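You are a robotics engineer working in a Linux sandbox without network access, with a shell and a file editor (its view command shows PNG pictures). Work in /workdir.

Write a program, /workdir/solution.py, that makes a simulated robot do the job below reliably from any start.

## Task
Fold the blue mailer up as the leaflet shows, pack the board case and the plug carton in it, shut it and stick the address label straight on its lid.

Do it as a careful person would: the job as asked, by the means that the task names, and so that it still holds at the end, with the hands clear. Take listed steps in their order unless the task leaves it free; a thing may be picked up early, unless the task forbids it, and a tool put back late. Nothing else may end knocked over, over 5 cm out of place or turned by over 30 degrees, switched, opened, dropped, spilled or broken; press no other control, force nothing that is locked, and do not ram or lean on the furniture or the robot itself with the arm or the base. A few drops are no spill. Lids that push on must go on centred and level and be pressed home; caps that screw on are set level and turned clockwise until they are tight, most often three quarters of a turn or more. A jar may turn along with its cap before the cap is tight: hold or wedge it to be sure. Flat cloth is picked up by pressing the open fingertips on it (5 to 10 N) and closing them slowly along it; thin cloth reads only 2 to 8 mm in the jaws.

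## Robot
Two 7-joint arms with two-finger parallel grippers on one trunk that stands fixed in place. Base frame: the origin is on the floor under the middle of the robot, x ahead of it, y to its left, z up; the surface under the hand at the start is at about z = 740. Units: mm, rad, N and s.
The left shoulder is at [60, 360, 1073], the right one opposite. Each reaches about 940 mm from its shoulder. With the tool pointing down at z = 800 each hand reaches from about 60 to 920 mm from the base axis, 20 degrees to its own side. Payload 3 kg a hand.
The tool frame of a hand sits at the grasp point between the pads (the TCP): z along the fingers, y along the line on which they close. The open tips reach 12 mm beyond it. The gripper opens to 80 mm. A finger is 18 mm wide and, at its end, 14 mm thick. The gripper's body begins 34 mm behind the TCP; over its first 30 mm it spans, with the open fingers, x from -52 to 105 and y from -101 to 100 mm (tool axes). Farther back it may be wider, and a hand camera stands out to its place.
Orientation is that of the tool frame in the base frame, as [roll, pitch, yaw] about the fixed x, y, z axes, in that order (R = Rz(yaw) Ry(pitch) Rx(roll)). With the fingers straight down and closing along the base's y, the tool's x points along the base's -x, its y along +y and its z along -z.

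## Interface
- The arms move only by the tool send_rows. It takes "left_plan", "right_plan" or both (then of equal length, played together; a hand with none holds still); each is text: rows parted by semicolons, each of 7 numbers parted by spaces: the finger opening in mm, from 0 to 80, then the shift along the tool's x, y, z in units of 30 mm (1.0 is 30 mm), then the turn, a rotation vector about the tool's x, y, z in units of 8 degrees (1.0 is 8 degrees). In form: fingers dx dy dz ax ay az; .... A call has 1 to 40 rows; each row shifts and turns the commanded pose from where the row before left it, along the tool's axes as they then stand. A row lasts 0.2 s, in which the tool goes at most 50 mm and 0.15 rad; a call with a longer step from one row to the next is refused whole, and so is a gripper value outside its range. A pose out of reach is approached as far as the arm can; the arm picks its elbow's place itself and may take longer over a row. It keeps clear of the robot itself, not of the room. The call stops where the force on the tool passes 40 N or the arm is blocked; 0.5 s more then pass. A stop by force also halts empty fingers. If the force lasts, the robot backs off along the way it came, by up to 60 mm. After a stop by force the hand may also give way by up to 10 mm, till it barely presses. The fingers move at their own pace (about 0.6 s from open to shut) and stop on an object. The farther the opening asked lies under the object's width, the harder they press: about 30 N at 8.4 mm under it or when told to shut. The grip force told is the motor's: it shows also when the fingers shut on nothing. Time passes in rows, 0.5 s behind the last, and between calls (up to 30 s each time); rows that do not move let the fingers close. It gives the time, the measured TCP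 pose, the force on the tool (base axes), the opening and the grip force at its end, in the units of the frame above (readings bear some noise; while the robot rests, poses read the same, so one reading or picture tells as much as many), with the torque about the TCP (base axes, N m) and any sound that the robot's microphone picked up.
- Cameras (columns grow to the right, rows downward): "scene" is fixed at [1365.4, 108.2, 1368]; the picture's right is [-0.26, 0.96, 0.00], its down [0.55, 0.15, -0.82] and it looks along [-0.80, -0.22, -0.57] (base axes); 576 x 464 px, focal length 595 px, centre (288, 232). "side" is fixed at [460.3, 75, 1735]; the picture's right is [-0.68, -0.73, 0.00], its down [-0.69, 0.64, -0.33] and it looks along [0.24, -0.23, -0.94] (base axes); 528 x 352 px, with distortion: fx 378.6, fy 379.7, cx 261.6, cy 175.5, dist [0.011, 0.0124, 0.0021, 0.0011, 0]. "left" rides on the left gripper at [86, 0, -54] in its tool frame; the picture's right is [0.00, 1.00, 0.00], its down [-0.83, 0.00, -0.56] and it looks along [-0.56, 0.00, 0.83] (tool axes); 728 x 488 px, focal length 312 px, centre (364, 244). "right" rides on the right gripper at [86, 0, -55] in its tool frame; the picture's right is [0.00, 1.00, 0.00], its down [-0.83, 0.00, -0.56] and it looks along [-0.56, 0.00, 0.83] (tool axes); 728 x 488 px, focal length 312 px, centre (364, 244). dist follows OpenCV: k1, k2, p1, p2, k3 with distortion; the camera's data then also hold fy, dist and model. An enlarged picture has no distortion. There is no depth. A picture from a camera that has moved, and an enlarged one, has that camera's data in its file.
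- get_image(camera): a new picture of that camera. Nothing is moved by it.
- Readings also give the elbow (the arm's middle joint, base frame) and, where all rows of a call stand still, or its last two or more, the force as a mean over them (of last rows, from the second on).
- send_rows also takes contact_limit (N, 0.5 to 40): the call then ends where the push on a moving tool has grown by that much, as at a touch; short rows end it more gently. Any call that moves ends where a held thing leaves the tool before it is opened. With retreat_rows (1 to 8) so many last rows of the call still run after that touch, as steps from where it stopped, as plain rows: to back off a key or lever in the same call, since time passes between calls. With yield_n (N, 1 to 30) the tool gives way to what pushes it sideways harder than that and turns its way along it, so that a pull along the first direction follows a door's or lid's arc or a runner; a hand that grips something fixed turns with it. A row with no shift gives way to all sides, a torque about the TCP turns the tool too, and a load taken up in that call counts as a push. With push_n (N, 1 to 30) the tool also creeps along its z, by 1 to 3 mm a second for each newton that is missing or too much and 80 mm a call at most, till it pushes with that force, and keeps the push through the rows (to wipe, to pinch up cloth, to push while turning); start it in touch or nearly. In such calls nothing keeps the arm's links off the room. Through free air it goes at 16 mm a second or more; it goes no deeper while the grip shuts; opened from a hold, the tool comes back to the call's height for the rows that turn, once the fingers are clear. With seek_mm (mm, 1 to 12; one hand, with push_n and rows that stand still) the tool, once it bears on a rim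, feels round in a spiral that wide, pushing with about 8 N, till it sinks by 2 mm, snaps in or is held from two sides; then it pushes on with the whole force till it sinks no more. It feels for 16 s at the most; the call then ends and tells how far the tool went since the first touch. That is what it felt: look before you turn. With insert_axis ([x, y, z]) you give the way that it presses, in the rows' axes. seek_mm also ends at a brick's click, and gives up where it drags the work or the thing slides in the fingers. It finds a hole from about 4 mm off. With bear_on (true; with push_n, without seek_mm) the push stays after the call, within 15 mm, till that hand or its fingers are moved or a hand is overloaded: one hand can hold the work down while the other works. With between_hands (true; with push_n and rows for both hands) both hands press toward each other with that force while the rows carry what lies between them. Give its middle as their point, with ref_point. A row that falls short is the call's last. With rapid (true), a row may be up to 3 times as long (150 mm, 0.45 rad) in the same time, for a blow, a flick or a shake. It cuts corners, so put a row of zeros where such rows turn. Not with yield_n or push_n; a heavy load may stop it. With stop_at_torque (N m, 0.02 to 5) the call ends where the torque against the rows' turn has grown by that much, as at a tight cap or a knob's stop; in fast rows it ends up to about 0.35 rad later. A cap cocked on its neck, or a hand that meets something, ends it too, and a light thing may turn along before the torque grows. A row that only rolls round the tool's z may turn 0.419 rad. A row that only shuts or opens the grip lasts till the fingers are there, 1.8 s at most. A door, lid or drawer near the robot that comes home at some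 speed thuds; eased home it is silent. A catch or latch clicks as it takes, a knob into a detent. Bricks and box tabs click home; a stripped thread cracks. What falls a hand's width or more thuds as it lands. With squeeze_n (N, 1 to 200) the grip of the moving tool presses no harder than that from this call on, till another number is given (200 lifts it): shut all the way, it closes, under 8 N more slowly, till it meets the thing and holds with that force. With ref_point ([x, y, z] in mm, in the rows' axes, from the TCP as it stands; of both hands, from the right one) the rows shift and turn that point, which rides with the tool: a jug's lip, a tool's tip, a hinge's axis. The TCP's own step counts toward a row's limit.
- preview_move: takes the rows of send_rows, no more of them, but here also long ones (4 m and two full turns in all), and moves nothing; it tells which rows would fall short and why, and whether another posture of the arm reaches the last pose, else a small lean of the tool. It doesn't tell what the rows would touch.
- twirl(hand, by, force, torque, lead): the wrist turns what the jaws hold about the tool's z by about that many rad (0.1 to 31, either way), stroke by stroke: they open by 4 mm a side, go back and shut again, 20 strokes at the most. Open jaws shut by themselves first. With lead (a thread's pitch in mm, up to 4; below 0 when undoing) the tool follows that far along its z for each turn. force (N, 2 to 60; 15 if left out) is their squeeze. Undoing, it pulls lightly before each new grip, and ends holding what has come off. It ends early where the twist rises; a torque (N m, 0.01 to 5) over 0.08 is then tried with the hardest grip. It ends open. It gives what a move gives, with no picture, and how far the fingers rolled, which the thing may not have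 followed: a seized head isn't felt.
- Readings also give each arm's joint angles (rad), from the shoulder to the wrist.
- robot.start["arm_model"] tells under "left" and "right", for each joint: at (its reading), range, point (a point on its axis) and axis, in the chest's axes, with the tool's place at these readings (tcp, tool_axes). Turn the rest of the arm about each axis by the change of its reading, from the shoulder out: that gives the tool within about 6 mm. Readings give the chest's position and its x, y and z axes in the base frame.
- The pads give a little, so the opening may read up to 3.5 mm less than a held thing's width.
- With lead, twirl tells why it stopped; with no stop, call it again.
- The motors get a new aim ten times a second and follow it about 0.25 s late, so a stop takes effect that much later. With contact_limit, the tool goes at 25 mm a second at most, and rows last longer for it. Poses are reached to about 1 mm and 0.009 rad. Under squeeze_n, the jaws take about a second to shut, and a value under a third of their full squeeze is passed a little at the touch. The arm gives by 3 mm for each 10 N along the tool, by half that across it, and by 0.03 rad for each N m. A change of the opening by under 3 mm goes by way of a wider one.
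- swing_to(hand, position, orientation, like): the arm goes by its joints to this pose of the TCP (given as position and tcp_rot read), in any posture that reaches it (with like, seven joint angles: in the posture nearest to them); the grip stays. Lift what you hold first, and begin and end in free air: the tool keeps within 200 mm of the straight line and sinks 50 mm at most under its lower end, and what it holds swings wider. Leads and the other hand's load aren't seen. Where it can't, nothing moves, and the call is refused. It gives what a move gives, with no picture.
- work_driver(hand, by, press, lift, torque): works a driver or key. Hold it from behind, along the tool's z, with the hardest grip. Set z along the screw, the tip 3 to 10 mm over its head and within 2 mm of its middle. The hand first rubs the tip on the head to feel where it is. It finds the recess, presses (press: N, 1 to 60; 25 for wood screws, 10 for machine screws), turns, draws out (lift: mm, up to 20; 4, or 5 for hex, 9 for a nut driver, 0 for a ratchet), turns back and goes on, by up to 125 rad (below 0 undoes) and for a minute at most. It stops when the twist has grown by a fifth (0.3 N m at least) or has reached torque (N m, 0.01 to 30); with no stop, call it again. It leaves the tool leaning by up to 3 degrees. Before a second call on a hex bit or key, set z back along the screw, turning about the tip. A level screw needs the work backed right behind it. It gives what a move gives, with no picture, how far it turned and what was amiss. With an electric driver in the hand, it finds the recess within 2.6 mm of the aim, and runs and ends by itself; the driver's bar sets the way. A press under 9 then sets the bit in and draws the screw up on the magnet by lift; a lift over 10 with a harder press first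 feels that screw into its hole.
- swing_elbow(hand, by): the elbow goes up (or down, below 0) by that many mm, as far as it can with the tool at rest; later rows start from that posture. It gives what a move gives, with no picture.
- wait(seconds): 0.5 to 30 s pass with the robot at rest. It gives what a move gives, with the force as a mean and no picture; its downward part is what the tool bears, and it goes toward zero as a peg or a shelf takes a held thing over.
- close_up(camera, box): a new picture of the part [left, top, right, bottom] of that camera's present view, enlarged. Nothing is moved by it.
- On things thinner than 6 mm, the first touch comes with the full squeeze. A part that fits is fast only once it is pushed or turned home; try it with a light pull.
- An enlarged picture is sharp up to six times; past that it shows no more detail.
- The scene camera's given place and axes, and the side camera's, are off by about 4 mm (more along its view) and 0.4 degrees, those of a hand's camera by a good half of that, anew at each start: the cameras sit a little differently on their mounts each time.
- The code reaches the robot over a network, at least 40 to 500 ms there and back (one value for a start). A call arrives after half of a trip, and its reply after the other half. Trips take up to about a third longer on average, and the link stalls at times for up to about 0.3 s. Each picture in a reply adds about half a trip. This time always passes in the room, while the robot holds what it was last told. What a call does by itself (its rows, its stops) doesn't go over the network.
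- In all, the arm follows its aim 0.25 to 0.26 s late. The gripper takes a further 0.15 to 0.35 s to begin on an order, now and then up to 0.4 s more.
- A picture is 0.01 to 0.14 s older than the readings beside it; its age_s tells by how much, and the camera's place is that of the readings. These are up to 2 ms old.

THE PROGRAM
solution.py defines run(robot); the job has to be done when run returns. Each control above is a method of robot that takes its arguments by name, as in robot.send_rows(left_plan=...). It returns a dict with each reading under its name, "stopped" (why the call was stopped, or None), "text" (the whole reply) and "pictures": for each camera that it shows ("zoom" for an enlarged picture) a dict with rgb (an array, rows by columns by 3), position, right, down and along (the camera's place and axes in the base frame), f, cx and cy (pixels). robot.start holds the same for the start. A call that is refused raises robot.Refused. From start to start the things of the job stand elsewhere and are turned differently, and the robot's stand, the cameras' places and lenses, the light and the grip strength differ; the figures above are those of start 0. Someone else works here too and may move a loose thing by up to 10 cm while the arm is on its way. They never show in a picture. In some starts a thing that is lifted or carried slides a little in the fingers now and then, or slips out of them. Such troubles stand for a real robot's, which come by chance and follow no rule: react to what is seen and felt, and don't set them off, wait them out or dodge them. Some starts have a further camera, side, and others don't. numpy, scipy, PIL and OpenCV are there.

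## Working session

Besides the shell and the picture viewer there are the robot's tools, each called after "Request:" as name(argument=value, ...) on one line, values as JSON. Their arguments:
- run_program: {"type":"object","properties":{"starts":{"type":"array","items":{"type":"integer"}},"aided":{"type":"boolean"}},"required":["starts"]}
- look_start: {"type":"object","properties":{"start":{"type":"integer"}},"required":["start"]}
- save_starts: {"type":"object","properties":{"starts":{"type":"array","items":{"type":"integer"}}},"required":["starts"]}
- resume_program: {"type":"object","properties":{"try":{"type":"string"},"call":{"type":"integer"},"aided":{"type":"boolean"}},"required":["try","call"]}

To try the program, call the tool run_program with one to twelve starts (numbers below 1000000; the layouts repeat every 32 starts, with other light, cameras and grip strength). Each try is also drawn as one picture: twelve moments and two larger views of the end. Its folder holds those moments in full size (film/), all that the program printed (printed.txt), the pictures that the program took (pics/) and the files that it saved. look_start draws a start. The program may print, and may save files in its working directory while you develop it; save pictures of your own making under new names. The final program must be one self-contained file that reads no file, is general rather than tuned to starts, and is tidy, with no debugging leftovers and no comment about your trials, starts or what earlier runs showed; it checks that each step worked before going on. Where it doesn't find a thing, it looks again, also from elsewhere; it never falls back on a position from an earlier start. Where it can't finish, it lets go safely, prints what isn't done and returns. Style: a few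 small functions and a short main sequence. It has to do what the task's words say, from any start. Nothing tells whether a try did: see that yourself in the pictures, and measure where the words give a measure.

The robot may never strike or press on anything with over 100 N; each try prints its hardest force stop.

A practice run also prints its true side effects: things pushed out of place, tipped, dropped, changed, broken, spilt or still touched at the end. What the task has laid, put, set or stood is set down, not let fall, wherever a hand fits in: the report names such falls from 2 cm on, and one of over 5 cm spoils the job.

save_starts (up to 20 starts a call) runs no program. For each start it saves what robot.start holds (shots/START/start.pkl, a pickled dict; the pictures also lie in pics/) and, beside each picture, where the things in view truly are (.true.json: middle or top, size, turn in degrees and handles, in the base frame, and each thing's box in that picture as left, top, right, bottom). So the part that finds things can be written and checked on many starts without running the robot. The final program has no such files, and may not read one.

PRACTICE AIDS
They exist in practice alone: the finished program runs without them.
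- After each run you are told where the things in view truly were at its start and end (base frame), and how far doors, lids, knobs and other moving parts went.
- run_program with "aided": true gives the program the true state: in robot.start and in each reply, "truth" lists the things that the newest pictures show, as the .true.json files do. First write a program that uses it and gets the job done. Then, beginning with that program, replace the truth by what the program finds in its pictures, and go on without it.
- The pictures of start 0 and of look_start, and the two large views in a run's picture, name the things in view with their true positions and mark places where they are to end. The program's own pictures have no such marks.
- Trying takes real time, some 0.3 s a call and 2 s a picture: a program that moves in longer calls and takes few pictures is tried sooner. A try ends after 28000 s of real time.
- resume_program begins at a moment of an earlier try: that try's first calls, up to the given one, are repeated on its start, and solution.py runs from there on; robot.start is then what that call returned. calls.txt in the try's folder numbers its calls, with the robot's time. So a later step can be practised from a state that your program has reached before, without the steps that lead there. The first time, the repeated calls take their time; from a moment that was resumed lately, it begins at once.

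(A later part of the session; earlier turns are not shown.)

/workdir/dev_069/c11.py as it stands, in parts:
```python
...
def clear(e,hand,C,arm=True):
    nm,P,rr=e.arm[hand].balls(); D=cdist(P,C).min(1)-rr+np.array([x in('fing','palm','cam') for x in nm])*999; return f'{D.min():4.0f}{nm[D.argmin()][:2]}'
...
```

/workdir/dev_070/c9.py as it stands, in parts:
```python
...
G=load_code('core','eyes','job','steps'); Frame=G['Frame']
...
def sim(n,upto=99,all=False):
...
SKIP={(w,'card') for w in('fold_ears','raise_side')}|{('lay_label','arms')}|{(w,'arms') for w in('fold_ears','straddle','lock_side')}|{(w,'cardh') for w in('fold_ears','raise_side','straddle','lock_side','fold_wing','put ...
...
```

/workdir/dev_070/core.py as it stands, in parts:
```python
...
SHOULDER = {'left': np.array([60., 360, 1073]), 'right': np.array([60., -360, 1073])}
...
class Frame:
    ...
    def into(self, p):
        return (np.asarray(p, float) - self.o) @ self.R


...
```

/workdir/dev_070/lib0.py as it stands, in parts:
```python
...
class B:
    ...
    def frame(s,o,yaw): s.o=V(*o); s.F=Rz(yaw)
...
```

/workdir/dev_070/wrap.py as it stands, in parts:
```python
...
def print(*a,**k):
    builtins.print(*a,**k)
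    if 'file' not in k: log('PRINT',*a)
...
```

Request:
run_program(starts=[219,222,204,168,178,174,187,188], aided=true)

```text
start 219: the program ran to its end; ended at 1037 s after 534 calls; force stops 1, the hardest at 40 N; side effects: none; picture: runs/070_start219/film.png
truly, at the start (base frame, mm): blue mailer middle [508.0, 351.0, 741.0], turned -118.0 degrees; board case middle [835.0, 338.0, 748.0], turned -101.0 degrees; blue mailer inside top [511.0, 349.0, 743.0], turned -118.0 degrees; plug carton middle [660.0, 599.0, 748.0], turned -91.0 degrees; address label middle [490.0, 87.0, 815.0], turned -112.0 degrees; blue mailer left front ear middle [487.0, 492.0, 741.0], turned to -0.0 degrees (shut 90.0, open 0.0); blue mailer front wall middle [432.0, 391.0, 741.0], turned to 0.0 degrees (shut 90.0, open 0.0); label feeder middle [528.0, 72.0, 777.0], turned -112.0 degrees; blue mailer left outer wall middle [565.0, 460.0, 741.0], turned to -0.0 degrees (shut 90.0, open 0.0); blue mailer left wall top middle [581.0, 489.0, 741.0], turned to 0.0 degrees (shut 90.0, open 0.0); blue mailer left inner wall middle [596.0, 518.0, 741.0], turned to 0.0 degrees (shut 90.0, open 0.0); blue mailer right inner wall middle [420.0, 185.0, 741.0], turned to 0.0 degrees (shut 90.0, open 0.0); blue mailer right wall top middle [435.0, 214.0, 741.0], turned to 0.0 degrees (shut 90.0, open 0.0); blue mailer left back ear middle [636.0, 413.0, 741.0], turned to 0.0 degrees (shut 90.0, open 0.0); blue mailer right front ear middle [379.0, 289.0, 741.0], turned to -0.0 degrees (shut 90.0, open 0.0); blue mailer right outer wall middle [450.0, 243.0, 741.0], turned to -0.0 degrees (shut 90.0, open 0.0)
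truly, at the end (base frame, mm): blue mailer middle [608.0, 349.0, 741.0], turned -80.0 degrees; board case middle [616.0, 319.0, 751.0], turned -170.0 degrees; blue mailer inside top [612.0, 349.0, 743.0], turned -80.0 degrees; plug carton middle [605.0, 386.0, 751.0], turned -172.0 degrees; address label middle [618.0, 328.0, 800.0], turned -80.0 degrees; blue mailer left wall top middle [593.0, 437.0, 801.0], turned to 88.9 degrees (shut 90.0, open 0.0); blue mailer left outer wall middle [592.0, 441.0, 771.0], turned to 89.5 degrees (shut 90.0, open 0.0); blue mailer left front ear middle [561.0, 432.0, 770.0], turned to 89.5 degrees (shut 90.0, open 0.0); blue mailer left lid wing middle [597.0, 426.0, 777.0], turned to 98.8 degrees (shut 90.0, open 0.0); blue mailer left inner wall middle [594.0, 434.0, 772.0], turned to 90.4 degrees (shut 90.0, open 0.0); blue mailer left back ear middle [624.0, 443.0, 770.0], turned to 89.5 degrees (shut 90.0, open 0.0); blue mailer right wall top middle [624.0, 260.0, 801.0], turned to 89.2 degrees (shut 90.0, open 0.0); label feeder middle [528.0, 72.0, 777.0], turned -112.0 degrees; blue mailer right outer wall middle [624.0, 256.0, 771.0], turned to 89.5 degrees (shut 90.0, open 0.0); blue mailer right back ear middle [655.0, 265.0, 770.0], turned to 89.5 degrees (shut 90.0, open 0.0); blue mailer right inner wall middle [623.0, 263.0, 772.0], turned to 90.1 degrees (shut 90.0, open 0.0)
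truly, parts that move: blue mailer left front ear turns from 90 (shut) to 0 (open) degrees: -0 at the start, -27.6 to 151.2 on the way, 89.5 at the end; blue mailer front wall turns from 90 (shut) to 0 (open) degrees: 0 at the start, 0 to 146.2 on the way, 89 at the end; blue mailer left outer wall turns from 90 (shut) to 0 (open) degrees: -0 at the start, -1.7 to 90.4 on the way, 89.5 at the end; blue mailer left wall top turns from 90 (shut) to 0 (open) degrees: 0 at the start, -0.3 to 98.2 on the way, 88.9 at the end; blue mailer left inner wall turns from 90 (shut) to 0 (open) degrees: 0 at the start, 0 to 110.5 on the way, 90.4 at the end; blue mailer right inner wall turns from 90 (shut) to 0 (open) degrees: 0 at the start, 0 to 110.2 on the way, 90.1 at the end; blue mailer right wall top turns from 90 (shut) to 0 (open) degrees: 0 at the start, 0 to 98.3 on the way, 89.2 at the end; blue mailer left back ear turns from 90 (shut) to 0 (open) degrees: 0 at the start, -33.5 to 152.6 on the way, 89.5 at the end
Trouble in raising the front wall: the front wall has sprung back
The mailer is packed, shut and labelled.

start 222: the program ran to its end; ended at 1096 s after 537 calls; force stops 0; side effects: none; picture: runs/070_start222/film.png
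truly, at the start (base frame, mm): blue mailer middle [576.0, -63.0, 741.0], turned 71.0 degrees; board case middle [801.0, -239.0, 748.0], turned 57.0 degrees; blue mailer inside top [572.0, -61.0, 743.0], turned 71.0 degrees; plug carton middle [841.0, -60.0, 748.0], turned 152.0 degrees; address label middle [401.0, -195.0, 815.0], turned 163.0 degrees; leaflet middle [645.0, -433.0, 873.0], turned 180.0 degrees; blue mailer right inner wall middle [638.0, 115.0, 741.0], turned to -0.0 degrees (shut 90.0, open 0.0); blue mailer right wall top middle [627.0, 85.0, 741.0], turned to -0.0 degrees (shut 90.0, open 0.0); blue mailer right outer wall middle [617.0, 54.0, 741.0], turned to -0.0 degrees (shut 90.0, open 0.0); blue mailer right front ear middle [694.0, 18.0, 741.0], turned to -0.0 degrees (shut 90.0, open 0.0); blue mailer right back ear middle [534.0, 74.0, 741.0], turned to 0.0 degrees (shut 90.0, open 0.0); blue mailer right lid wing middle [448.0, 92.0, 741.0], turned to 0.0 degrees (shut 90.0, open 0.0); blue mailer front wall middle [657.0, -91.0, 741.0], turned to 0.0 degrees (shut 90.0, open 0.0); blue mailer back wall middle [495.0, -34.0, 741.0], turned to -0.0 degrees (shut 90.0, open 0.0); blue mailer left front ear middle [618.0, -199.0, 741.0], turned to -0.0 degrees (shut 90.0, open 0.0); blue mailer left inner wall middle [514.0, -240.0, 741.0], turned to 0.0 degrees (shut 90.0, open 0.0)
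truly, at the end (base frame, mm): blue mailer middle [604.0, 5.0, 741.0], turned -86.0 degrees; board case middle [606.0, -30.0, 751.0], turned 5.0 degrees; plug carton middle [603.0, 41.0, 751.0], turned -176.0 degrees; address label middle [605.0, -15.0, 800.0], turned -86.0 degrees; blue mailer left wall top middle [598.0, 95.0, 801.0], turned to 87.4 degrees (shut 90.0, open 0.0); blue mailer left outer wall middle [597.0, 98.0, 771.0], turned to 89.5 degrees (shut 90.0, open 0.0); blue mailer left front ear middle [566.0, 93.0, 770.0], turned to 89.5 degrees (shut 90.0, open 0.0); blue mailer left inner wall middle [598.0, 91.0, 772.0], turned to 91.9 degrees (shut 90.0, open 0.0); blue mailer left lid wing middle [599.0, 83.0, 777.0], turned to 99.8 degrees (shut 90.0, open 0.0); blue mailer left back ear middle [628.0, 97.0, 769.0], turned to 89.5 degrees (shut 90.0, open 0.0); blue mailer right wall top middle [611.0, -85.0, 801.0], turned to 87.3 degrees (shut 90.0, open 0.0); blue mailer right outer wall middle [611.0, -88.0, 771.0], turned to 89.5 degrees (shut 90.0, open 0.0); blue mailer right back ear middle [641.0, -83.0, 769.0], turned to 89.5 degrees (shut 90.0, open 0.0); blue mailer right inner wall middle [610.0, -81.0, 772.0], turned to 92.0 degrees (shut 90.0, open 0.0); blue mailer right lid wing middle [610.0, -73.0, 777.0], turned to 99.6 degrees (shut 90.0, open 0.0); blue mailer lid middle [604.0, 5.0, 798.0], turned to 91.1 degrees (shut 90.0, open 0.0)
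truly, parts that move: blue mailer right inner wall turns from 90 (shut) to 0 (open) degrees: -0 at the start, -0 to 111.9 on the way, 92 at the end; blue mailer right wall top turns from 90 (shut) to 0 (open) degrees: -0 at the start, -0 to 98.5 on the way, 87.3 at the end; blue mailer right outer wall turns from 90 (shut) to 0 (open) degrees: -0 at the start, -0 to 90.4 on the way, 89.5 at the end; blue mailer right front ear turns from 90 (shut) to 0 (open) degrees: -0 at the start, -30.2 to 158.2 on the way, 89.5 at the end; blue mailer right back ear turns from 90 (shut) to 0 (open) degrees: 0 at the start, -72.6 to 152.7 on the way, 89.5 at the end; blue mailer right lid wing turns from 90 (shut) to 0 (open) degrees: 0 at the start, -1.6 to 172 on the way, 99.6 at the end; blue mailer front wall turns from 90 (shut) to 0 (open) degrees: 0 at the start, 0 to 147.5 on the way, 89 at the end; blue mailer back wall turns from 90 (shut) to 0 (open) degrees: -0 at the start, -0 to 160.5 on the way, 91.3 at the end
The mailer is packed, shut and labelled.

start 204: the program ran to its end; ended at 991 s after 494 calls; force stops 1, the hardest at 40 N; side effects: none; picture: runs/070_start204/film.png
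truly, at the start (base frame, mm): blue mailer middle [587.0, 36.0, 741.0], turned 177.0 degrees; board case middle [830.0, -250.0, 748.0], turned 115.0 degrees; blue mailer inside top [587.0, 32.0, 743.0], turned 177.0 degrees; plug carton middle [799.0, -114.0, 748.0], turned 27.0 degrees; address label middle [360.0, -204.0, 815.0], turned -179.0 degrees; leaflet middle [645.0, -433.0, 873.0], turned 180.0 degrees; label feeder middle [360.0, -245.0, 777.0], turned -179.0 degrees; blue mailer front wall middle [591.0, 122.0, 741.0], turned to -0.0 degrees (shut 90.0, open 0.0); blue mailer tuck flap middle [573.0, -215.0, 741.0], turned to -0.0 degrees (shut 90.0, open 0.0); blue mailer right front ear middle [477.0, 127.0, 741.0], turned to -0.0 degrees (shut 90.0, open 0.0); blue mailer right outer wall middle [464.0, 43.0, 741.0], turned to -0.0 degrees (shut 90.0, open 0.0); blue mailer left front ear middle [706.0, 115.0, 741.0], turned to -0.0 degrees (shut 90.0, open 0.0); blue mailer right lid wing middle [474.0, -129.0, 741.0], turned to 0.0 degrees (shut 90.0, open 0.0); blue mailer right wall top middle [431.0, 45.0, 741.0], turned to 0.0 degrees (shut 90.0, open 0.0); blue mailer lid middle [578.0, -134.0, 741.0], turned to -0.0 degrees (shut 90.0, open 0.0); blue mailer right inner wall middle [399.0, 46.0, 741.0], turned to 0.0 degrees (shut 90.0, open 0.0)
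truly, at the end (base frame, mm): blue mailer middle [557.0, 6.0, 741.0], turned -90.0 degrees; board case middle [558.0, -25.0, 751.0], turned -179.0 degrees; blue mailer inside top [561.0, 6.0, 743.0], turned -90.0 degrees; plug carton middle [557.0, 42.0, 751.0], turned 0.0 degrees; address label middle [560.0, -15.0, 800.0], turned -90.0 degrees; blue mailer left wall top middle [557.0, 96.0, 801.0], turned to 87.9 degrees (shut 90.0, open 0.0); blue mailer left outer wall middle [557.0, 99.0, 771.0], turned to 89.5 degrees (shut 90.0, open 0.0); blue mailer left front ear middle [525.0, 96.0, 770.0], turned to 89.5 degrees (shut 90.0, open 0.0); blue mailer left inner wall middle [557.0, 92.0, 772.0], turned to 91.4 degrees (shut 90.0, open 0.0); blue mailer left lid wing middle [559.0, 84.0, 777.0], turned to 99.0 degrees (shut 90.0, open 0.0); blue mailer left back ear middle [589.0, 96.0, 770.0], turned to 89.5 degrees (shut 90.0, open 0.0); blue mailer right wall top middle [557.0, -85.0, 801.0], turned to 87.3 degrees (shut 90.0, open 0.0); blue mailer right outer wall middle [557.0, -88.0, 771.0], turned to 89.5 degrees (shut 90.0, open 0.0); blue mailer right back ear middle [588.0, -85.0, 770.0], turned to 89.5 degrees (shut 90.0, open 0.0); blue mailer right inner wall middle [557.0, -81.0, 772.0], turned to 92.0 degrees (shut 90.0, open 0.0); blue mailer right lid wing middle [559.0, -73.0, 777.0], turned to 99.1 degrees (shut 90.0, open 0.0)
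truly, parts that move: blue mailer front wall turns from 90 (shut) to 0 (open) degrees: -0 at the start, -0.4 to 146.1 on the way, 89 at the end; blue mailer tuck flap turns from 90 (shut) to 0 (open) degrees: -0 at the start, -0 to 116.2 on the way, 87 at the end; blue mailer right front ear turns from 90 (shut) to 0 (open) degrees: -0 at the start, -27.4 to 161.5 on the way, 89.5 at the end; blue mailer right outer wall turns from 90 (shut) to 0 (open) degrees: -0 at the start, -0.3 to 90.4 on the way, 89.5 at the end; blue mailer left front ear turns from 90 (shut) to 0 (open) degrees: -0 at the start, -27.4 to 150.6 on the way, 89.5 at the end; blue mailer right lid wing turns from 90 (shut) to 0 (open) degrees: 0 at the start, -2.7 to 172 on the way, 99.1 at the end; blue mailer right wall top turns from 90 (shut) to 0 (open) degrees: 0 at the start, -0.4 to 98.5 on the way, 87.3 at the end; blue mailer lid turns from 90 (shut) to 0 (open) degrees: -0 at the start, -5.3 to 92.8 on the way, 92.4 at the end
The mailer is packed, shut and labelled.

start 168: the program ran to its end; ended at 905 s after 489 calls; force stops 1, the hardest at 40 N; side effects: none; picture: runs/070_start168/film.png
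truly, at the start (base frame, mm): blue mailer middle [619.0, 4.0, 741.0], turned -178.0 degrees; board case middle [810.0, -221.0, 748.0], turned -125.0 degrees; blue mailer inside top [619.0, 0.0, 743.0], turned -178.0 degrees; plug carton middle [832.0, -107.0, 748.0], turned -48.0 degrees; address label middle [362.0, -171.0, 815.0], turned -166.0 degrees; leaflet middle [645.0, -433.0, 873.0], turned 180.0 degrees; label feeder middle [372.0, -211.0, 777.0], turned -166.0 degrees; blue mailer front wall middle [616.0, 90.0, 741.0], turned to 0.0 degrees (shut 90.0, open 0.0); blue mailer tuck flap middle [627.0, -247.0, 741.0], turned to -0.0 degrees (shut 90.0, open 0.0); blue mailer right lid wing middle [521.0, -171.0, 741.0], turned to 0.0 degrees (shut 90.0, open 0.0); blue mailer right front ear middle [501.0, 85.0, 741.0], turned to -0.0 degrees (shut 90.0, open 0.0); blue mailer left front ear middle [731.0, 92.0, 741.0], turned to -0.0 degrees (shut 90.0, open 0.0); blue mailer lid middle [624.0, -166.0, 741.0], turned to -0.0 degrees (shut 90.0, open 0.0); blue mailer right outer wall middle [496.0, 0.0, 741.0], turned to -0.0 degrees (shut 90.0, open 0.0); blue mailer left outer wall middle [742.0, 8.0, 741.0], turned to -0.0 degrees (shut 90.0, open 0.0); blue mailer right back ear middle [507.0, -84.0, 741.0], turned to 0.0 degrees (shut 90.0, open 0.0)
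truly, at the end (base frame, mm): blue mailer middle [559.0, 8.0, 741.0], turned -90.0 degrees; board case middle [561.0, -23.0, 751.0], turned 179.0 degrees; plug carton middle [561.0, 45.0, 751.0], turned 0.0 degrees; address label middle [562.0, -13.0, 800.0], turned -90.0 degrees; blue mailer left wall top middle [559.0, 98.0, 801.0], turned to 87.9 degrees (shut 90.0, open 0.0); blue mailer left outer wall middle [559.0, 102.0, 771.0], turned to 89.5 degrees (shut 90.0, open 0.0); blue mailer left front ear middle [527.0, 98.0, 770.0], turned to 89.5 degrees (shut 90.0, open 0.0); blue mailer left lid wing middle [560.0, 87.0, 777.0], turned to 99.2 degrees (shut 90.0, open 0.0); blue mailer left inner wall middle [559.0, 94.0, 772.0], turned to 91.4 degrees (shut 90.0, open 0.0); blue mailer left back ear middle [590.0, 98.0, 769.0], turned to 89.5 degrees (shut 90.0, open 0.0); blue mailer right wall top middle [558.0, -82.0, 800.0], turned to 90.6 degrees (shut 90.0, open 0.0); blue mailer right outer wall middle [558.0, -85.0, 771.0], turned to 89.5 degrees (shut 90.0, open 0.0); blue mailer right back ear middle [589.0, -82.0, 769.0], turned to 89.5 degrees (shut 90.0, open 0.0); blue mailer right inner wall middle [558.0, -78.0, 771.0], turned to 88.7 degrees (shut 90.0, open 0.0); blue mailer right lid wing middle [559.0, -71.0, 777.0], turned to 98.8 degrees (shut 90.0, open 0.0); blue mailer right front ear middle [526.0, -82.0, 770.0], turned to 89.5 degrees (shut 90.0, open 0.0)
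truly, parts that move: blue mailer front wall turns from 90 (shut) to 0 (open) degrees: 0 at the start, 0 to 145.3 on the way, 89 at the end; blue mailer tuck flap turns from 90 (shut) to 0 (open) degrees: -0 at the start, -0 to 116.1 on the way, 87.7 at the end; blue mailer right lid wing turns from 90 (shut) to 0 (open) degrees: 0 at the start, -2 to 172 on the way, 98.8 at the end; blue mailer right front ear turns from 90 (shut) to 0 (open) degrees: -0 at the start, -24.9 to 160.4 on the way, 89.5 at the end; blue mailer left front ear turns from 90 (shut) to 0 (open) degrees: -0 at the start, -24.9 to 153.4 on the way, 89.5 at the end; blue mailer lid turns from 90 (shut) to 0 (open) degrees: -0 at the start, -4.9 to 93.5 on the way, 91.8 at the end; blue mailer right outer wall turns from 90 (shut) to 0 (open) degrees: -0 at the start, -0.1 to 90.4 on the way, 89.5 at the end; blue mailer left outer wall turns from 90 (shut) to 0 (open) degrees: -0 at the start, -0 to 90.4 on the way, 89.5 at the end
The mailer is packed, shut and labelled.

start 178: the program ran to its end; ended at 1065 s after 514 calls; force stops 0; side effects: none; picture: runs/070_start178/film.png
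truly, at the start (base frame, mm): blue mailer middle [504.0, 377.0, 741.0], turned -130.0 degrees; board case middle [768.0, 508.0, 748.0], turned 48.0 degrees; blue mailer inside top [507.0, 375.0, 743.0], turned -130.0 degrees; plug carton middle [643.0, 632.0, 748.0], turned 134.0 degrees; address label middle [428.0, 140.0, 815.0], turned -137.0 degrees; blue mailer front wall middle [439.0, 432.0, 741.0], turned to 0.0 degrees (shut 90.0, open 0.0); label feeder middle [457.0, 110.0, 777.0], turned -137.0 degrees; blue mailer right front ear middle [366.0, 344.0, 741.0], turned to -0.0 degrees (shut 90.0, open 0.0); blue mailer right outer wall middle [425.0, 283.0, 741.0], turned to -0.0 degrees (shut 90.0, open 0.0); blue mailer left front ear middle [513.0, 520.0, 741.0], turned to -0.0 degrees (shut 90.0, open 0.0); blue mailer right wall top middle [404.0, 258.0, 741.0], turned to 0.0 degrees (shut 90.0, open 0.0); blue mailer left outer wall middle [584.0, 471.0, 741.0], turned to -0.0 degrees (shut 90.0, open 0.0); blue mailer right inner wall middle [383.0, 233.0, 741.0], turned to 0.0 degrees (shut 90.0, open 0.0); blue mailer back wall middle [570.0, 322.0, 741.0], turned to -0.0 degrees (shut 90.0, open 0.0); blue mailer right lid wing middle [569.0, 188.0, 741.0], turned to 0.0 degrees (shut 90.0, open 0.0); blue mailer right back ear middle [495.0, 235.0, 741.0], turned to 0.0 degrees (shut 90.0, open 0.0)
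truly, at the end (base frame, mm): blue mailer middle [570.0, 380.0, 741.0], turned -80.0 degrees; board case middle [578.0, 350.0, 751.0], turned 10.0 degrees; blue mailer inside top [574.0, 380.0, 743.0], turned -80.0 degrees; plug carton middle [567.0, 418.0, 751.0], turned -170.0 degrees; address label middle [578.0, 360.0, 800.0], turned -81.0 degrees; blue mailer left wall top middle [554.0, 469.0, 801.0], turned to 88.7 degrees (shut 90.0, open 0.0); blue mailer left outer wall middle [554.0, 472.0, 771.0], turned to 89.5 degrees (shut 90.0, open 0.0); blue mailer left front ear middle [523.0, 463.0, 770.0], turned to 89.5 degrees (shut 90.0, open 0.0); blue mailer left inner wall middle [555.0, 465.0, 772.0], turned to 90.6 degrees (shut 90.0, open 0.0); blue mailer left lid wing middle [558.0, 457.0, 777.0], turned to 99.6 degrees (shut 90.0, open 0.0); blue mailer left back ear middle [586.0, 474.0, 770.0], turned to 89.5 degrees (shut 90.0, open 0.0); blue mailer right wall top middle [585.0, 291.0, 801.0], turned to 86.9 degrees (shut 90.0, open 0.0); blue mailer right outer wall middle [586.0, 288.0, 771.0], turned to 89.5 degrees (shut 90.0, open 0.0); blue mailer right back ear middle [616.0, 296.0, 770.0], turned to 89.5 degrees (shut 90.0, open 0.0); blue mailer right inner wall middle [585.0, 295.0, 772.0], turned to 92.4 degrees (shut 90.0, open 0.0); blue mailer right lid wing middle [585.0, 303.0, 777.0], turned to 100.2 degrees (shut 90.0, open 0.0)
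truly, parts that move: blue mailer front wall turns from 90 (shut) to 0 (open) degrees: 0 at the start, 0 to 143.3 on the way, 89 at the end; blue mailer right front ear turns from 90 (shut) to 0 (open) degrees: -0 at the start, -19.6 to 161.7 on the way, 89.5 at the end; blue mailer right outer wall turns from 90 (shut) to 0 (open) degrees: -0 at the start, -0 to 90.4 on the way, 89.5 at the end; blue mailer left front ear turns from 90 (shut) to 0 (open) degrees: -0 at the start, -19.6 to 152.1 on the way, 89.5 at the end; blue mailer right wall top turns from 90 (shut) to 0 (open) degrees: 0 at the start, 0 to 98.3 on the way, 86.9 at the end; blue mailer left outer wall turns from 90 (shut) to 0 (open) degrees: -0 at the start, -0.2 to 90.4 on the way, 89.5 at the end; blue mailer right inner wall turns from 90 (shut) to 0 (open) degrees: 0 at the start, 0 to 112 on the way, 92.4 at the end; blue mailer back wall turns from 90 (shut) to 0 (open) degrees: -0 at the start, -0 to 154.7 on the way, 89.9 at the end
Trouble in packing the board case: the fingers have met something
The mailer is packed, shut and labelled.

start 174: the program ran to its end; ended at 999 s after 534 calls; force stops 1, the hardest at 41 N; side effects: none; picture: runs/070_start174/film.png
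truly, at the start (base frame, mm): blue mailer middle [583.0, 178.0, 741.0], turned -141.0 degrees; board case middle [877.0, 153.0, 748.0], turned 104.0 degrees; blue mailer inside top [586.0, 175.0, 743.0], turned -141.0 degrees; plug carton middle [848.0, 287.0, 748.0], turned -32.0 degrees; address label middle [550.0, -103.0, 815.0], turned -145.0 degrees; blue mailer front wall middle [529.0, 244.0, 741.0], turned to 0.0 degrees (shut 90.0, open 0.0); blue mailer left front ear middle [618.0, 316.0, 741.0], turned to -0.0 degrees (shut 90.0, open 0.0); label feeder middle [574.0, -136.0, 777.0], turned -145.0 degrees; blue mailer right front ear middle [440.0, 171.0, 741.0], turned to -0.0 degrees (shut 90.0, open 0.0); blue mailer left outer wall middle [678.0, 256.0, 741.0], turned to -0.0 degrees (shut 90.0, open 0.0); blue mailer left wall top middle [703.0, 277.0, 741.0], turned to 0.0 degrees (shut 90.0, open 0.0); blue mailer left inner wall middle [728.0, 297.0, 741.0], turned to 0.0 degrees (shut 90.0, open 0.0); blue mailer right outer wall middle [488.0, 100.0, 741.0], turned to -0.0 degrees (shut 90.0, open 0.0); blue mailer right lid wing middle [612.0, -20.0, 741.0], turned to 0.0 degrees (shut 90.0, open 0.0); blue mailer right back ear middle [548.0, 40.0, 741.0], turned to 0.0 degrees (shut 90.0, open 0.0); blue mailer right wall top middle [463.0, 79.0, 741.0], turned to 0.0 degrees (shut 90.0, open 0.0)
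truly, at the end (base frame, mm): blue mailer middle [654.0, 174.0, 741.0], turned -80.0 degrees; board case middle [661.0, 144.0, 751.0], turned -170.0 degrees; blue mailer inside top [657.0, 175.0, 743.0], turned -80.0 degrees; plug carton middle [648.0, 211.0, 751.0], turned 10.0 degrees; address label middle [661.0, 153.0, 800.0], turned -80.0 degrees; blue mailer left wall top middle [638.0, 263.0, 801.0], turned to 86.4 degrees (shut 90.0, open 0.0); blue mailer left outer wall middle [637.0, 266.0, 771.0], turned to 89.5 degrees (shut 90.0, open 0.0); blue mailer left front ear middle [606.0, 257.0, 770.0], turned to 89.5 degrees (shut 90.0, open 0.0); blue mailer left inner wall middle [638.0, 259.0, 772.0], turned to 92.9 degrees (shut 90.0, open 0.0); blue mailer left lid wing middle [641.0, 251.0, 777.0], turned to 99.3 degrees (shut 90.0, open 0.0); blue mailer left back ear middle [669.0, 268.0, 770.0], turned to 89.5 degrees (shut 90.0, open 0.0); blue mailer right wall top middle [669.0, 85.0, 801.0], turned to 87.1 degrees (shut 90.0, open 0.0); blue mailer right outer wall middle [670.0, 82.0, 771.0], turned to 89.5 degrees (shut 90.0, open 0.0); blue mailer right back ear middle [700.0, 91.0, 770.0], turned to 89.5 degrees (shut 90.0, open 0.0); blue mailer right inner wall middle [669.0, 89.0, 772.0], turned to 92.2 degrees (shut 90.0, open 0.0); leaflet middle [903.0, -62.0, 873.0], turned -135.0 degrees
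truly, parts that move: blue mailer front wall turns from 90 (shut) to 0 (open) degrees: 0 at the start, 0 to 144.7 on the way, 89 at the end; blue mailer left front ear turns from 90 (shut) to 0 (open) degrees: -0 at the start, -23.4 to 148.8 on the way, 89.5 at the end; blue mailer right front ear turns from 90 (shut) to 0 (open) degrees: -0 at the start, -23.4 to 158.6 on the way, 89.5 at the end; blue mailer left outer wall turns from 90 (shut) to 0 (open) degrees: -0 at the start, -1 to 90.4 on the way, 89.5 at the end; blue mailer left wall top turns from 90 (shut) to 0 (open) degrees: 0 at the start, -0.3 to 98.3 on the way, 86.4 at the end; blue mailer left inner wall turns from 90 (shut) to 0 (open) degrees: 0 at the start, 0 to 113.3 on the way, 92.9 at the end; blue mailer right outer wall turns from 90 (shut) to 0 (open) degrees: -0 at the start, -0 to 90.4 on the way, 89.5 at the end; blue mailer right lid wing turns from 90 (shut) to 0 (open) degrees: 0 at the start, -0.2 to 172 on the way, 99.4 at the end
The mailer is packed, shut and labelled.

start 187: the program ran to its end; ended at 1043 s after 504 calls; force stops 1, the hardest at 40 N; side effects: none; picture: runs/070_start187/film.png
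truly, at the start (base frame, mm): blue mailer middle [508.0, 351.0, 741.0], turned -118.0 degrees; board case middle [835.0, 338.0, 748.0], turned -101.0 degrees; blue mailer inside top [511.0, 349.0, 743.0], turned -118.0 degrees; plug carton middle [660.0, 599.0, 748.0], turned -92.0 degrees; address label middle [490.0, 87.0, 815.0], turned -112.0 degrees; label feeder middle [528.0, 72.0, 777.0], turned -112.0 degrees; blue mailer right lid wing middle [610.0, 179.0, 741.0], turned to 0.0 degrees (shut 90.0, open 0.0); blue mailer right back ear middle [529.0, 210.0, 741.0], turned to 0.0 degrees (shut 90.0, open 0.0); blue mailer right inner wall middle [420.0, 185.0, 741.0], turned to 0.0 degrees (shut 90.0, open 0.0); blue mailer right wall top middle [435.0, 213.0, 741.0], turned to 0.0 degrees (shut 90.0, open 0.0); blue mailer right outer wall middle [450.0, 242.0, 741.0], turned to -0.0 degrees (shut 90.0, open 0.0); blue mailer front wall middle [432.0, 391.0, 741.0], turned to 0.0 degrees (shut 90.0, open 0.0); blue mailer lid middle [658.0, 271.0, 741.0], turned to -0.0 degrees (shut 90.0, open 0.0); blue mailer tuck flap middle [730.0, 233.0, 741.0], turned to -0.0 degrees (shut 90.0, open 0.0); leaflet middle [875.0, 130.0, 873.0], turned -133.0 degrees; blue mailer right front ear middle [379.0, 289.0, 741.0], turned to -0.0 degrees (shut 90.0, open 0.0)
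truly, at the end (base frame, mm): blue mailer middle [612.0, 348.0, 741.0], turned -80.0 degrees; board case middle [620.0, 314.0, 751.0], turned -169.0 degrees; blue mailer inside top [616.0, 349.0, 743.0], turned -80.0 degrees; plug carton middle [607.0, 384.0, 751.0], turned -170.0 degrees; address label middle [619.0, 328.0, 800.0], turned -80.0 degrees; blue mailer left wall top middle [596.0, 437.0, 801.0], turned to 87.3 degrees (shut 90.0, open 0.0); blue mailer left outer wall middle [596.0, 440.0, 771.0], turned to 89.5 degrees (shut 90.0, open 0.0); blue mailer left front ear middle [565.0, 431.0, 770.0], turned to 89.5 degrees (shut 90.0, open 0.0); blue mailer left inner wall middle [597.0, 433.0, 772.0], turned to 92.0 degrees (shut 90.0, open 0.0); blue mailer left lid wing middle [600.0, 426.0, 777.0], turned to 99.5 degrees (shut 90.0, open 0.0); blue mailer left back ear middle [628.0, 442.0, 770.0], turned to 89.5 degrees (shut 90.0, open 0.0); blue mailer right wall top middle [627.0, 259.0, 800.0], turned to 91.8 degrees (shut 90.0, open 0.0); blue mailer right outer wall middle [627.0, 256.0, 771.0], turned to 89.5 degrees (shut 90.0, open 0.0); label feeder middle [528.0, 72.0, 777.0], turned -112.0 degrees; blue mailer right back ear middle [658.0, 265.0, 770.0], turned to 89.5 degrees (shut 90.0, open 0.0); blue mailer right inner wall middle [626.0, 263.0, 771.0], turned to 87.5 degrees (shut 90.0, open 0.0)
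truly, parts that move: blue mailer right lid wing turns from 90 (shut) to 0 (open) degrees: 0 at the start, -0.3 to 172 on the way, 99.4 at the end; blue mailer right back ear turns from 90 (shut) to 0 (open) degrees: 0 at the start, -59.7 to 149.3 on the way, 89.5 at the end; blue mailer right inner wall turns from 90 (shut) to 0 (open) degrees: 0 at the start, 0 to 111.1 on the way, 87.5 at the end; blue mailer right wall top turns from 90 (shut) to 0 (open) degrees: 0 at the start, 0 to 98.3 on the way, 91.8 at the end; blue mailer right outer wall turns from 90 (shut) to 0 (open) degrees: -0 at the start, -0 to 90.4 on the way, 89.5 at the end; blue mailer front wall turns from 90 (shut) to 0 (open) degrees: 0 at the start, 0 to 143.3 on the way, 89 at the end; blue mailer lid turns from 90 (shut) to 0 (open) degrees: -0 at the start, -2.7 to 95.3 on the way, 93 at the end; blue mailer tuck flap turns from 90 (shut) to 0 (open) degrees: -0 at the start, -0 to 115.3 on the way, 86.4 at the end
The mailer is packed, shut and labelled.

start 188: the program ran to its end; ended at 946 s after 499 calls; force stops 1, the hardest at 40 N; side effects: none; picture: runs/070_start188/film.png
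truly, at the start (base frame, mm): blue mailer middle [598.0, -28.0, 741.0], turned 172.0 degrees; board case middle [779.0, -198.0, 748.0], turned -59.0 degrees; blue mailer inside top [598.0, -32.0, 743.0], turned 172.0 degrees; plug carton middle [812.0, 53.0, 748.0], turned 107.0 degrees; address label middle [369.0, -134.0, 815.0], turned -176.0 degrees; label feeder middle [372.0, -175.0, 777.0], turned -176.0 degrees; blue mailer tuck flap middle [561.0, -276.0, 741.0], turned to -0.0 degrees (shut 90.0, open 0.0); blue mailer right lid wing middle [471.0, -182.0, 741.0], turned to 0.0 degrees (shut 90.0, open 0.0); blue mailer lid middle [573.0, -197.0, 741.0], turned to -0.0 degrees (shut 90.0, open 0.0); leaflet middle [680.0, -428.0, 873.0], turned -179.0 degrees; blue mailer right back ear middle [472.0, -95.0, 741.0], turned to 0.0 degrees (shut 90.0, open 0.0); blue mailer right front ear middle [497.0, 73.0, 741.0], turned to -0.0 degrees (shut 90.0, open 0.0); blue mailer back wall middle [586.0, -113.0, 741.0], turned to -0.0 degrees (shut 90.0, open 0.0); blue mailer left lid wing middle [676.0, -213.0, 741.0], turned to 0.0 degrees (shut 90.0, open 0.0); blue mailer front wall middle [611.0, 57.0, 741.0], turned to 0.0 degrees (shut 90.0, open 0.0); blue mailer right outer wall middle [477.0, -10.0, 741.0], turned to -0.0 degrees (shut 90.0, open 0.0)
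truly, at the end (base frame, mm): blue mailer middle [565.0, 2.0, 741.0], turned -89.0 degrees; board case middle [567.0, -29.0, 751.0], turned 1.0 degrees; blue mailer inside top [569.0, 2.0, 743.0], turned -89.0 degrees; plug carton middle [567.0, 39.0, 751.0], turned -179.0 degrees; address label middle [567.0, -18.0, 800.0], turned -88.0 degrees; blue mailer left wall top middle [563.0, 92.0, 801.0], turned to 88.9 degrees (shut 90.0, open 0.0); blue mailer left outer wall middle [563.0, 95.0, 771.0], turned to 89.5 degrees (shut 90.0, open 0.0); blue mailer left front ear middle [531.0, 91.0, 770.0], turned to 89.5 degrees (shut 90.0, open 0.0); blue mailer left inner wall middle [563.0, 88.0, 772.0], turned to 90.4 degrees (shut 90.0, open 0.0); blue mailer left lid wing middle [565.0, 80.0, 777.0], turned to 98.8 degrees (shut 90.0, open 0.0); blue mailer left back ear middle [595.0, 92.0, 770.0], turned to 89.5 degrees (shut 90.0, open 0.0); blue mailer right wall top middle [566.0, -89.0, 801.0], turned to 84.5 degrees (shut 90.0, open 0.0); blue mailer right outer wall middle [566.0, -92.0, 771.0], turned to 89.5 degrees (shut 90.0, open 0.0); blue mailer right back ear middle [598.0, -88.0, 770.0], turned to 89.5 degrees (shut 90.0, open 0.0); blue mailer right inner wall middle [566.0, -85.0, 772.0], turned to 94.7 degrees (shut 90.0, open 0.0); blue mailer right lid wing middle [568.0, -77.0, 777.0], turned to 97.9 degrees (shut 90.0, open 0.0)
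truly, parts that move: blue mailer tuck flap turns from 90 (shut) to 0 (open) degrees: -0 at the start, -0 to 116.2 on the way, 87.1 at the end; blue mailer right lid wing turns from 90 (shut) to 0 (open) degrees: 0 at the start, -1.6 to 172 on the way, 97.9 at the end; blue mailer lid turns from 90 (shut) to 0 (open) degrees: -0 at the start, -6.1 to 93.5 on the way, 92.4 at the end; blue mailer right back ear turns from 90 (shut) to 0 (open) degrees: 0 at the start, -73.6 to 150 on the way, 89.5 at the end; blue mailer right front ear turns from 90 (shut) to 0 (open) degrees: -0 at the start, -27.9 to 159.5 on the way, 89.5 at the end; blue mailer back wall turns from 90 (shut) to 0 (open) degrees: -0 at the start, -0 to 160.8 on the way, 90 at the end; blue mailer left lid wing turns from 90 (shut) to 0 (open) degrees: 0 at the start, 0 to 172 on the way, 98.8 at the end; blue mailer front wall turns from 90 (shut) to 0 (open) degrees: 0 at the start, 0 to 146.5 on the way, 89 at the end
The mailer is packed, shut and labelled.
```

```bash
cd /workdir && for d in runs/070_*; do echo $d $(grep -c "SEE mailer False" $d/log.txt) $(grep "^END" $d/log.txt | grep -o " \(B\|L\|T\|F\)=[0-9]*"); done; grep "leant\|limit at 4" runs/070_*/log.txt | sed 's/runs.070_start//; s/.log.txt//' | awk '{match($0,/the (left|right) [a-z ]* leant[^|]*|limit at [0-9]* N/); print substr($0,1,95),substr($0,RSTART,RLENGTH)}'; grep -B6 "fingers have met" runs/070_start178/log.txt | cut -c1-230
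```

```text
runs/070_start168 0 B=91 F=89 L=92 T=88
runs/070_start174 0 B=90 F=89 L=92 T=87
runs/070_start178 0 B=90 F=89 L=92 T=87
runs/070_start187 0 B=90 F=89 L=93 T=86
runs/070_start188 0 B=90 F=89 L=92 T=87
runs/070_start204 0 B=90 F=89 L=92 T=87
runs/070_start219 0 B=90 F=89 L=93 T=87
runs/070_start222 0 B=91 F=89 L=91 T=88
168:#55 raise_front<fold_front t108 R[-4.5 -32.5 4.3] g70 f[0.1 -1.5 0.8] M[620,2,741]/1/0 stop limit at 40 N
174:#163 fold_ears<turn_ears_in t354 L[121.2 -113.5 43.4] g59 f[2.6 -1.3 7.3] fr[2 -1 2] B=91 M limit at 41 N
178:#126 lock_side<roll_side t310 L[84.6 3.8 35.3] g24 f[-2.2 0.7 1.4] fr[0 0 5] Il=58  the lef the left forearm leant on something, up to 17 N
178:#127 lock_side<roll_side t313 L[84.7 4.2 34.9] g20 f[3.4 -3.8 6.5] fr[0 3 6] Il=66 Tl=94  t the left forearm leant on something, up to 16 N
178:#133 lock_side<roll_side t325 L[90.1 5.5 34.2] g10 f[5.1 -2.7 -0.2] fr[-2 1 6] Il=105 Tl=75 the left forearm leant on something, up to 15 N
178:#134 lock_side<roll_side t328 L[87.9 5. 33.5] g14 f[0.9 -0.4 0.2] fr[-3 1 6] Il=102 Tl=78   the left forearm leant on something, up to 12 N
187:#484 rub_label<stick_label t1016 L[-19.8 -1.2 61.1] g0 f[0.8 -0.3 -0.6] M[612,348,741]/100/ limit at 40 N
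188:#78 slide<place_mailer t181 L[-87.6 -11.3 34.8] g3 f[-0.9 -0.8 3.5] M[523,4,741]/-39/0 stop limit at 40 N
204:#283 draw_nearer<fetch t604 R[782.3 -124.9 24. ] g14 f[1. -0.4 3. ] q[0.1 1. 0.2 1.3 0.2 0. limit at 40 N
219:#30 lift_edge<crease_back t37 L[25.2 133.3 0.7] g0 f[1. -0.2 -0.3] fr[-1 1 4] q[-0.2 0.3 0. limit at 40 N
#252 look<look_round get_image left 
#253 look<look_round get_image right 
SEE board case cpu0 (769,507,48) err(1,-1,0.5) [0.82, 0.88, 0.27]
#254 take<pack t590 L[764.4 503. 28.7] g80 f[0. -0.3 0. ] C[754,451,748]/-132/0  
#255 take<pack t592 L[766. 502.4 17.4] g80 f[-0.5 -0.6 0.4]  stopped in row 5 (left hand): the force on the tool changed by as much as was asked; the commanded pose now lies on the row's line, as far along as the tool got 
#256 take<pack t593 R[427.9 -60.8 169.3] g46 f[-0.2 0.4 -1. ] q[0.9 0. -0.2 2.5 0. 0.6 -0.1]   
PRINT Trouble in packing the board case: the fingers have met something
```

View /workdir/runs/070_start222/film.png

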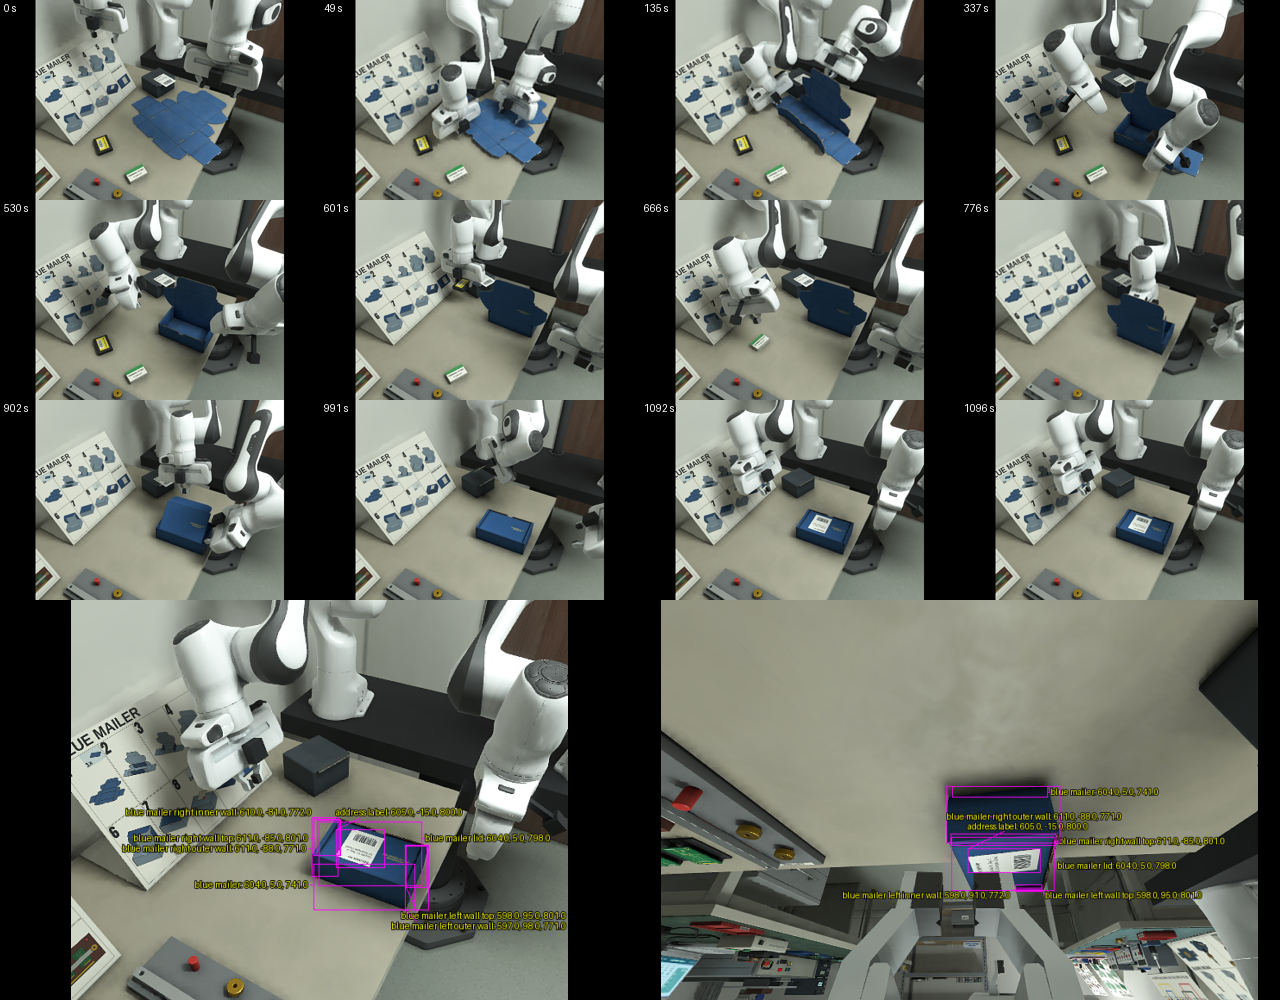

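```bash
cd /workdir/dev && cat > c10.py <<'E'
from c9 import *
import c9
SKIP.clear()
for lean in (14,18,22):
    G['forward']=lambda arms,hand: 23 if arms.frame.into(SHOULDER[hand])[1] < 0 else lean
    print('lean',lean)
    sim(int(sys.argv[1]),5)
E
cd ..; C=c10 dev/em 18 27 14 >/dev/null; for n in 18 27 14; do grep -h "^lean\|lock_side\|straddle\|raise_side\|fold_ears" /tmp/em_$n.txt | sed 's/#[0-9]*//g' | cut -c1-170 | sed "s/^/$n/"; done
```

```text
18lean 14
18  turn_ears_in1 fold_ears: arms=26(palm/cam) card=-8(l.wrist) cardh=-9(l.cam)
18  roll_side1 straddle: arms=31(palm/cam) card=8(l.wrist)
18  roll_side1 lock_side<lock: arms=27(palm/cam) card=-2(l.wrist)
18lean 18
18  turn_ears_in1 fold_ears: arms=26(palm/cam) card=1(l.wrist) cardh=-9(l.cam)
18  roll_side1 straddle: arms=28(palm/cam)
18  roll_side1 lock_side<lock: arms=24(palm/cam) card=10(l.wrist)
18lean 22
18  turn_ears_in1 fold_ears: arms=26(palm/cam) card=6(l.wrist) cardh=-9(l.cam)
18  roll_side1 straddle: arms=26(palm/cam)
18  roll_side1 lock_side<lock: arms=23(palm/cam)
27lean 14
27  turn_ears_in1 fold_ears: arms=26(palm/cam) card=-6(l.wrist) cardh=-9(l.cam)
27  roll_side1 raise_side: carton=3(l.fing)
27  roll_side1 straddle: arms=31(palm/cam) card=13(l.wrist)
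27  roll_side1 lock_side<lock: arms=27(palm/cam) card=1(l.wrist)
27lean 18
27  turn_ears_in1 fold_ears: arms=26(palm/cam) card=2(l.wrist) cardh=-9(l.cam)
27  roll_side1 raise_side: carton=3(l.fing)
27  roll_side1 straddle: arms=28(palm/cam)
27  roll_side1 lock_side<lock: arms=24(palm/cam) card=9(l.wrist)
27lean 22
27  turn_ears_in1 fold_ears: arms=26(palm/cam) card=10(l.wrist) cardh=-9(l.cam)
27  roll_side1 raise_side: carton=3(l.fing)
27  roll_side1 straddle: arms=26(palm/cam)
27  roll_side1 lock_side<lock: arms=23(palm/cam)
14lean 14
14  turn_ears_in1 fold_ears: arms=26(palm/cam) cardh=-9(l.cam)
14  roll_side1 straddle: arms=21(wrist/l6)
14  roll_side1 lock_side<lock: arms=-3(wrist/l7)
14lean 18
14  turn_ears_in1 fold_ears: arms=26(palm/cam) cardh=-9(l.cam)
14  roll_side1 straddle: arms=28(palm/cam)
14  roll_side1 lock_side<lock: arms=5(wrist/l6)
14lean 22
14  turn_ears_in1 fold_ears: arms=26(palm/cam) cardh=-9(l.cam)
14  roll_side1 straddle: arms=26(palm/cam)
14  roll_side1 lock_side<lock: arms=23(palm/cam)
```

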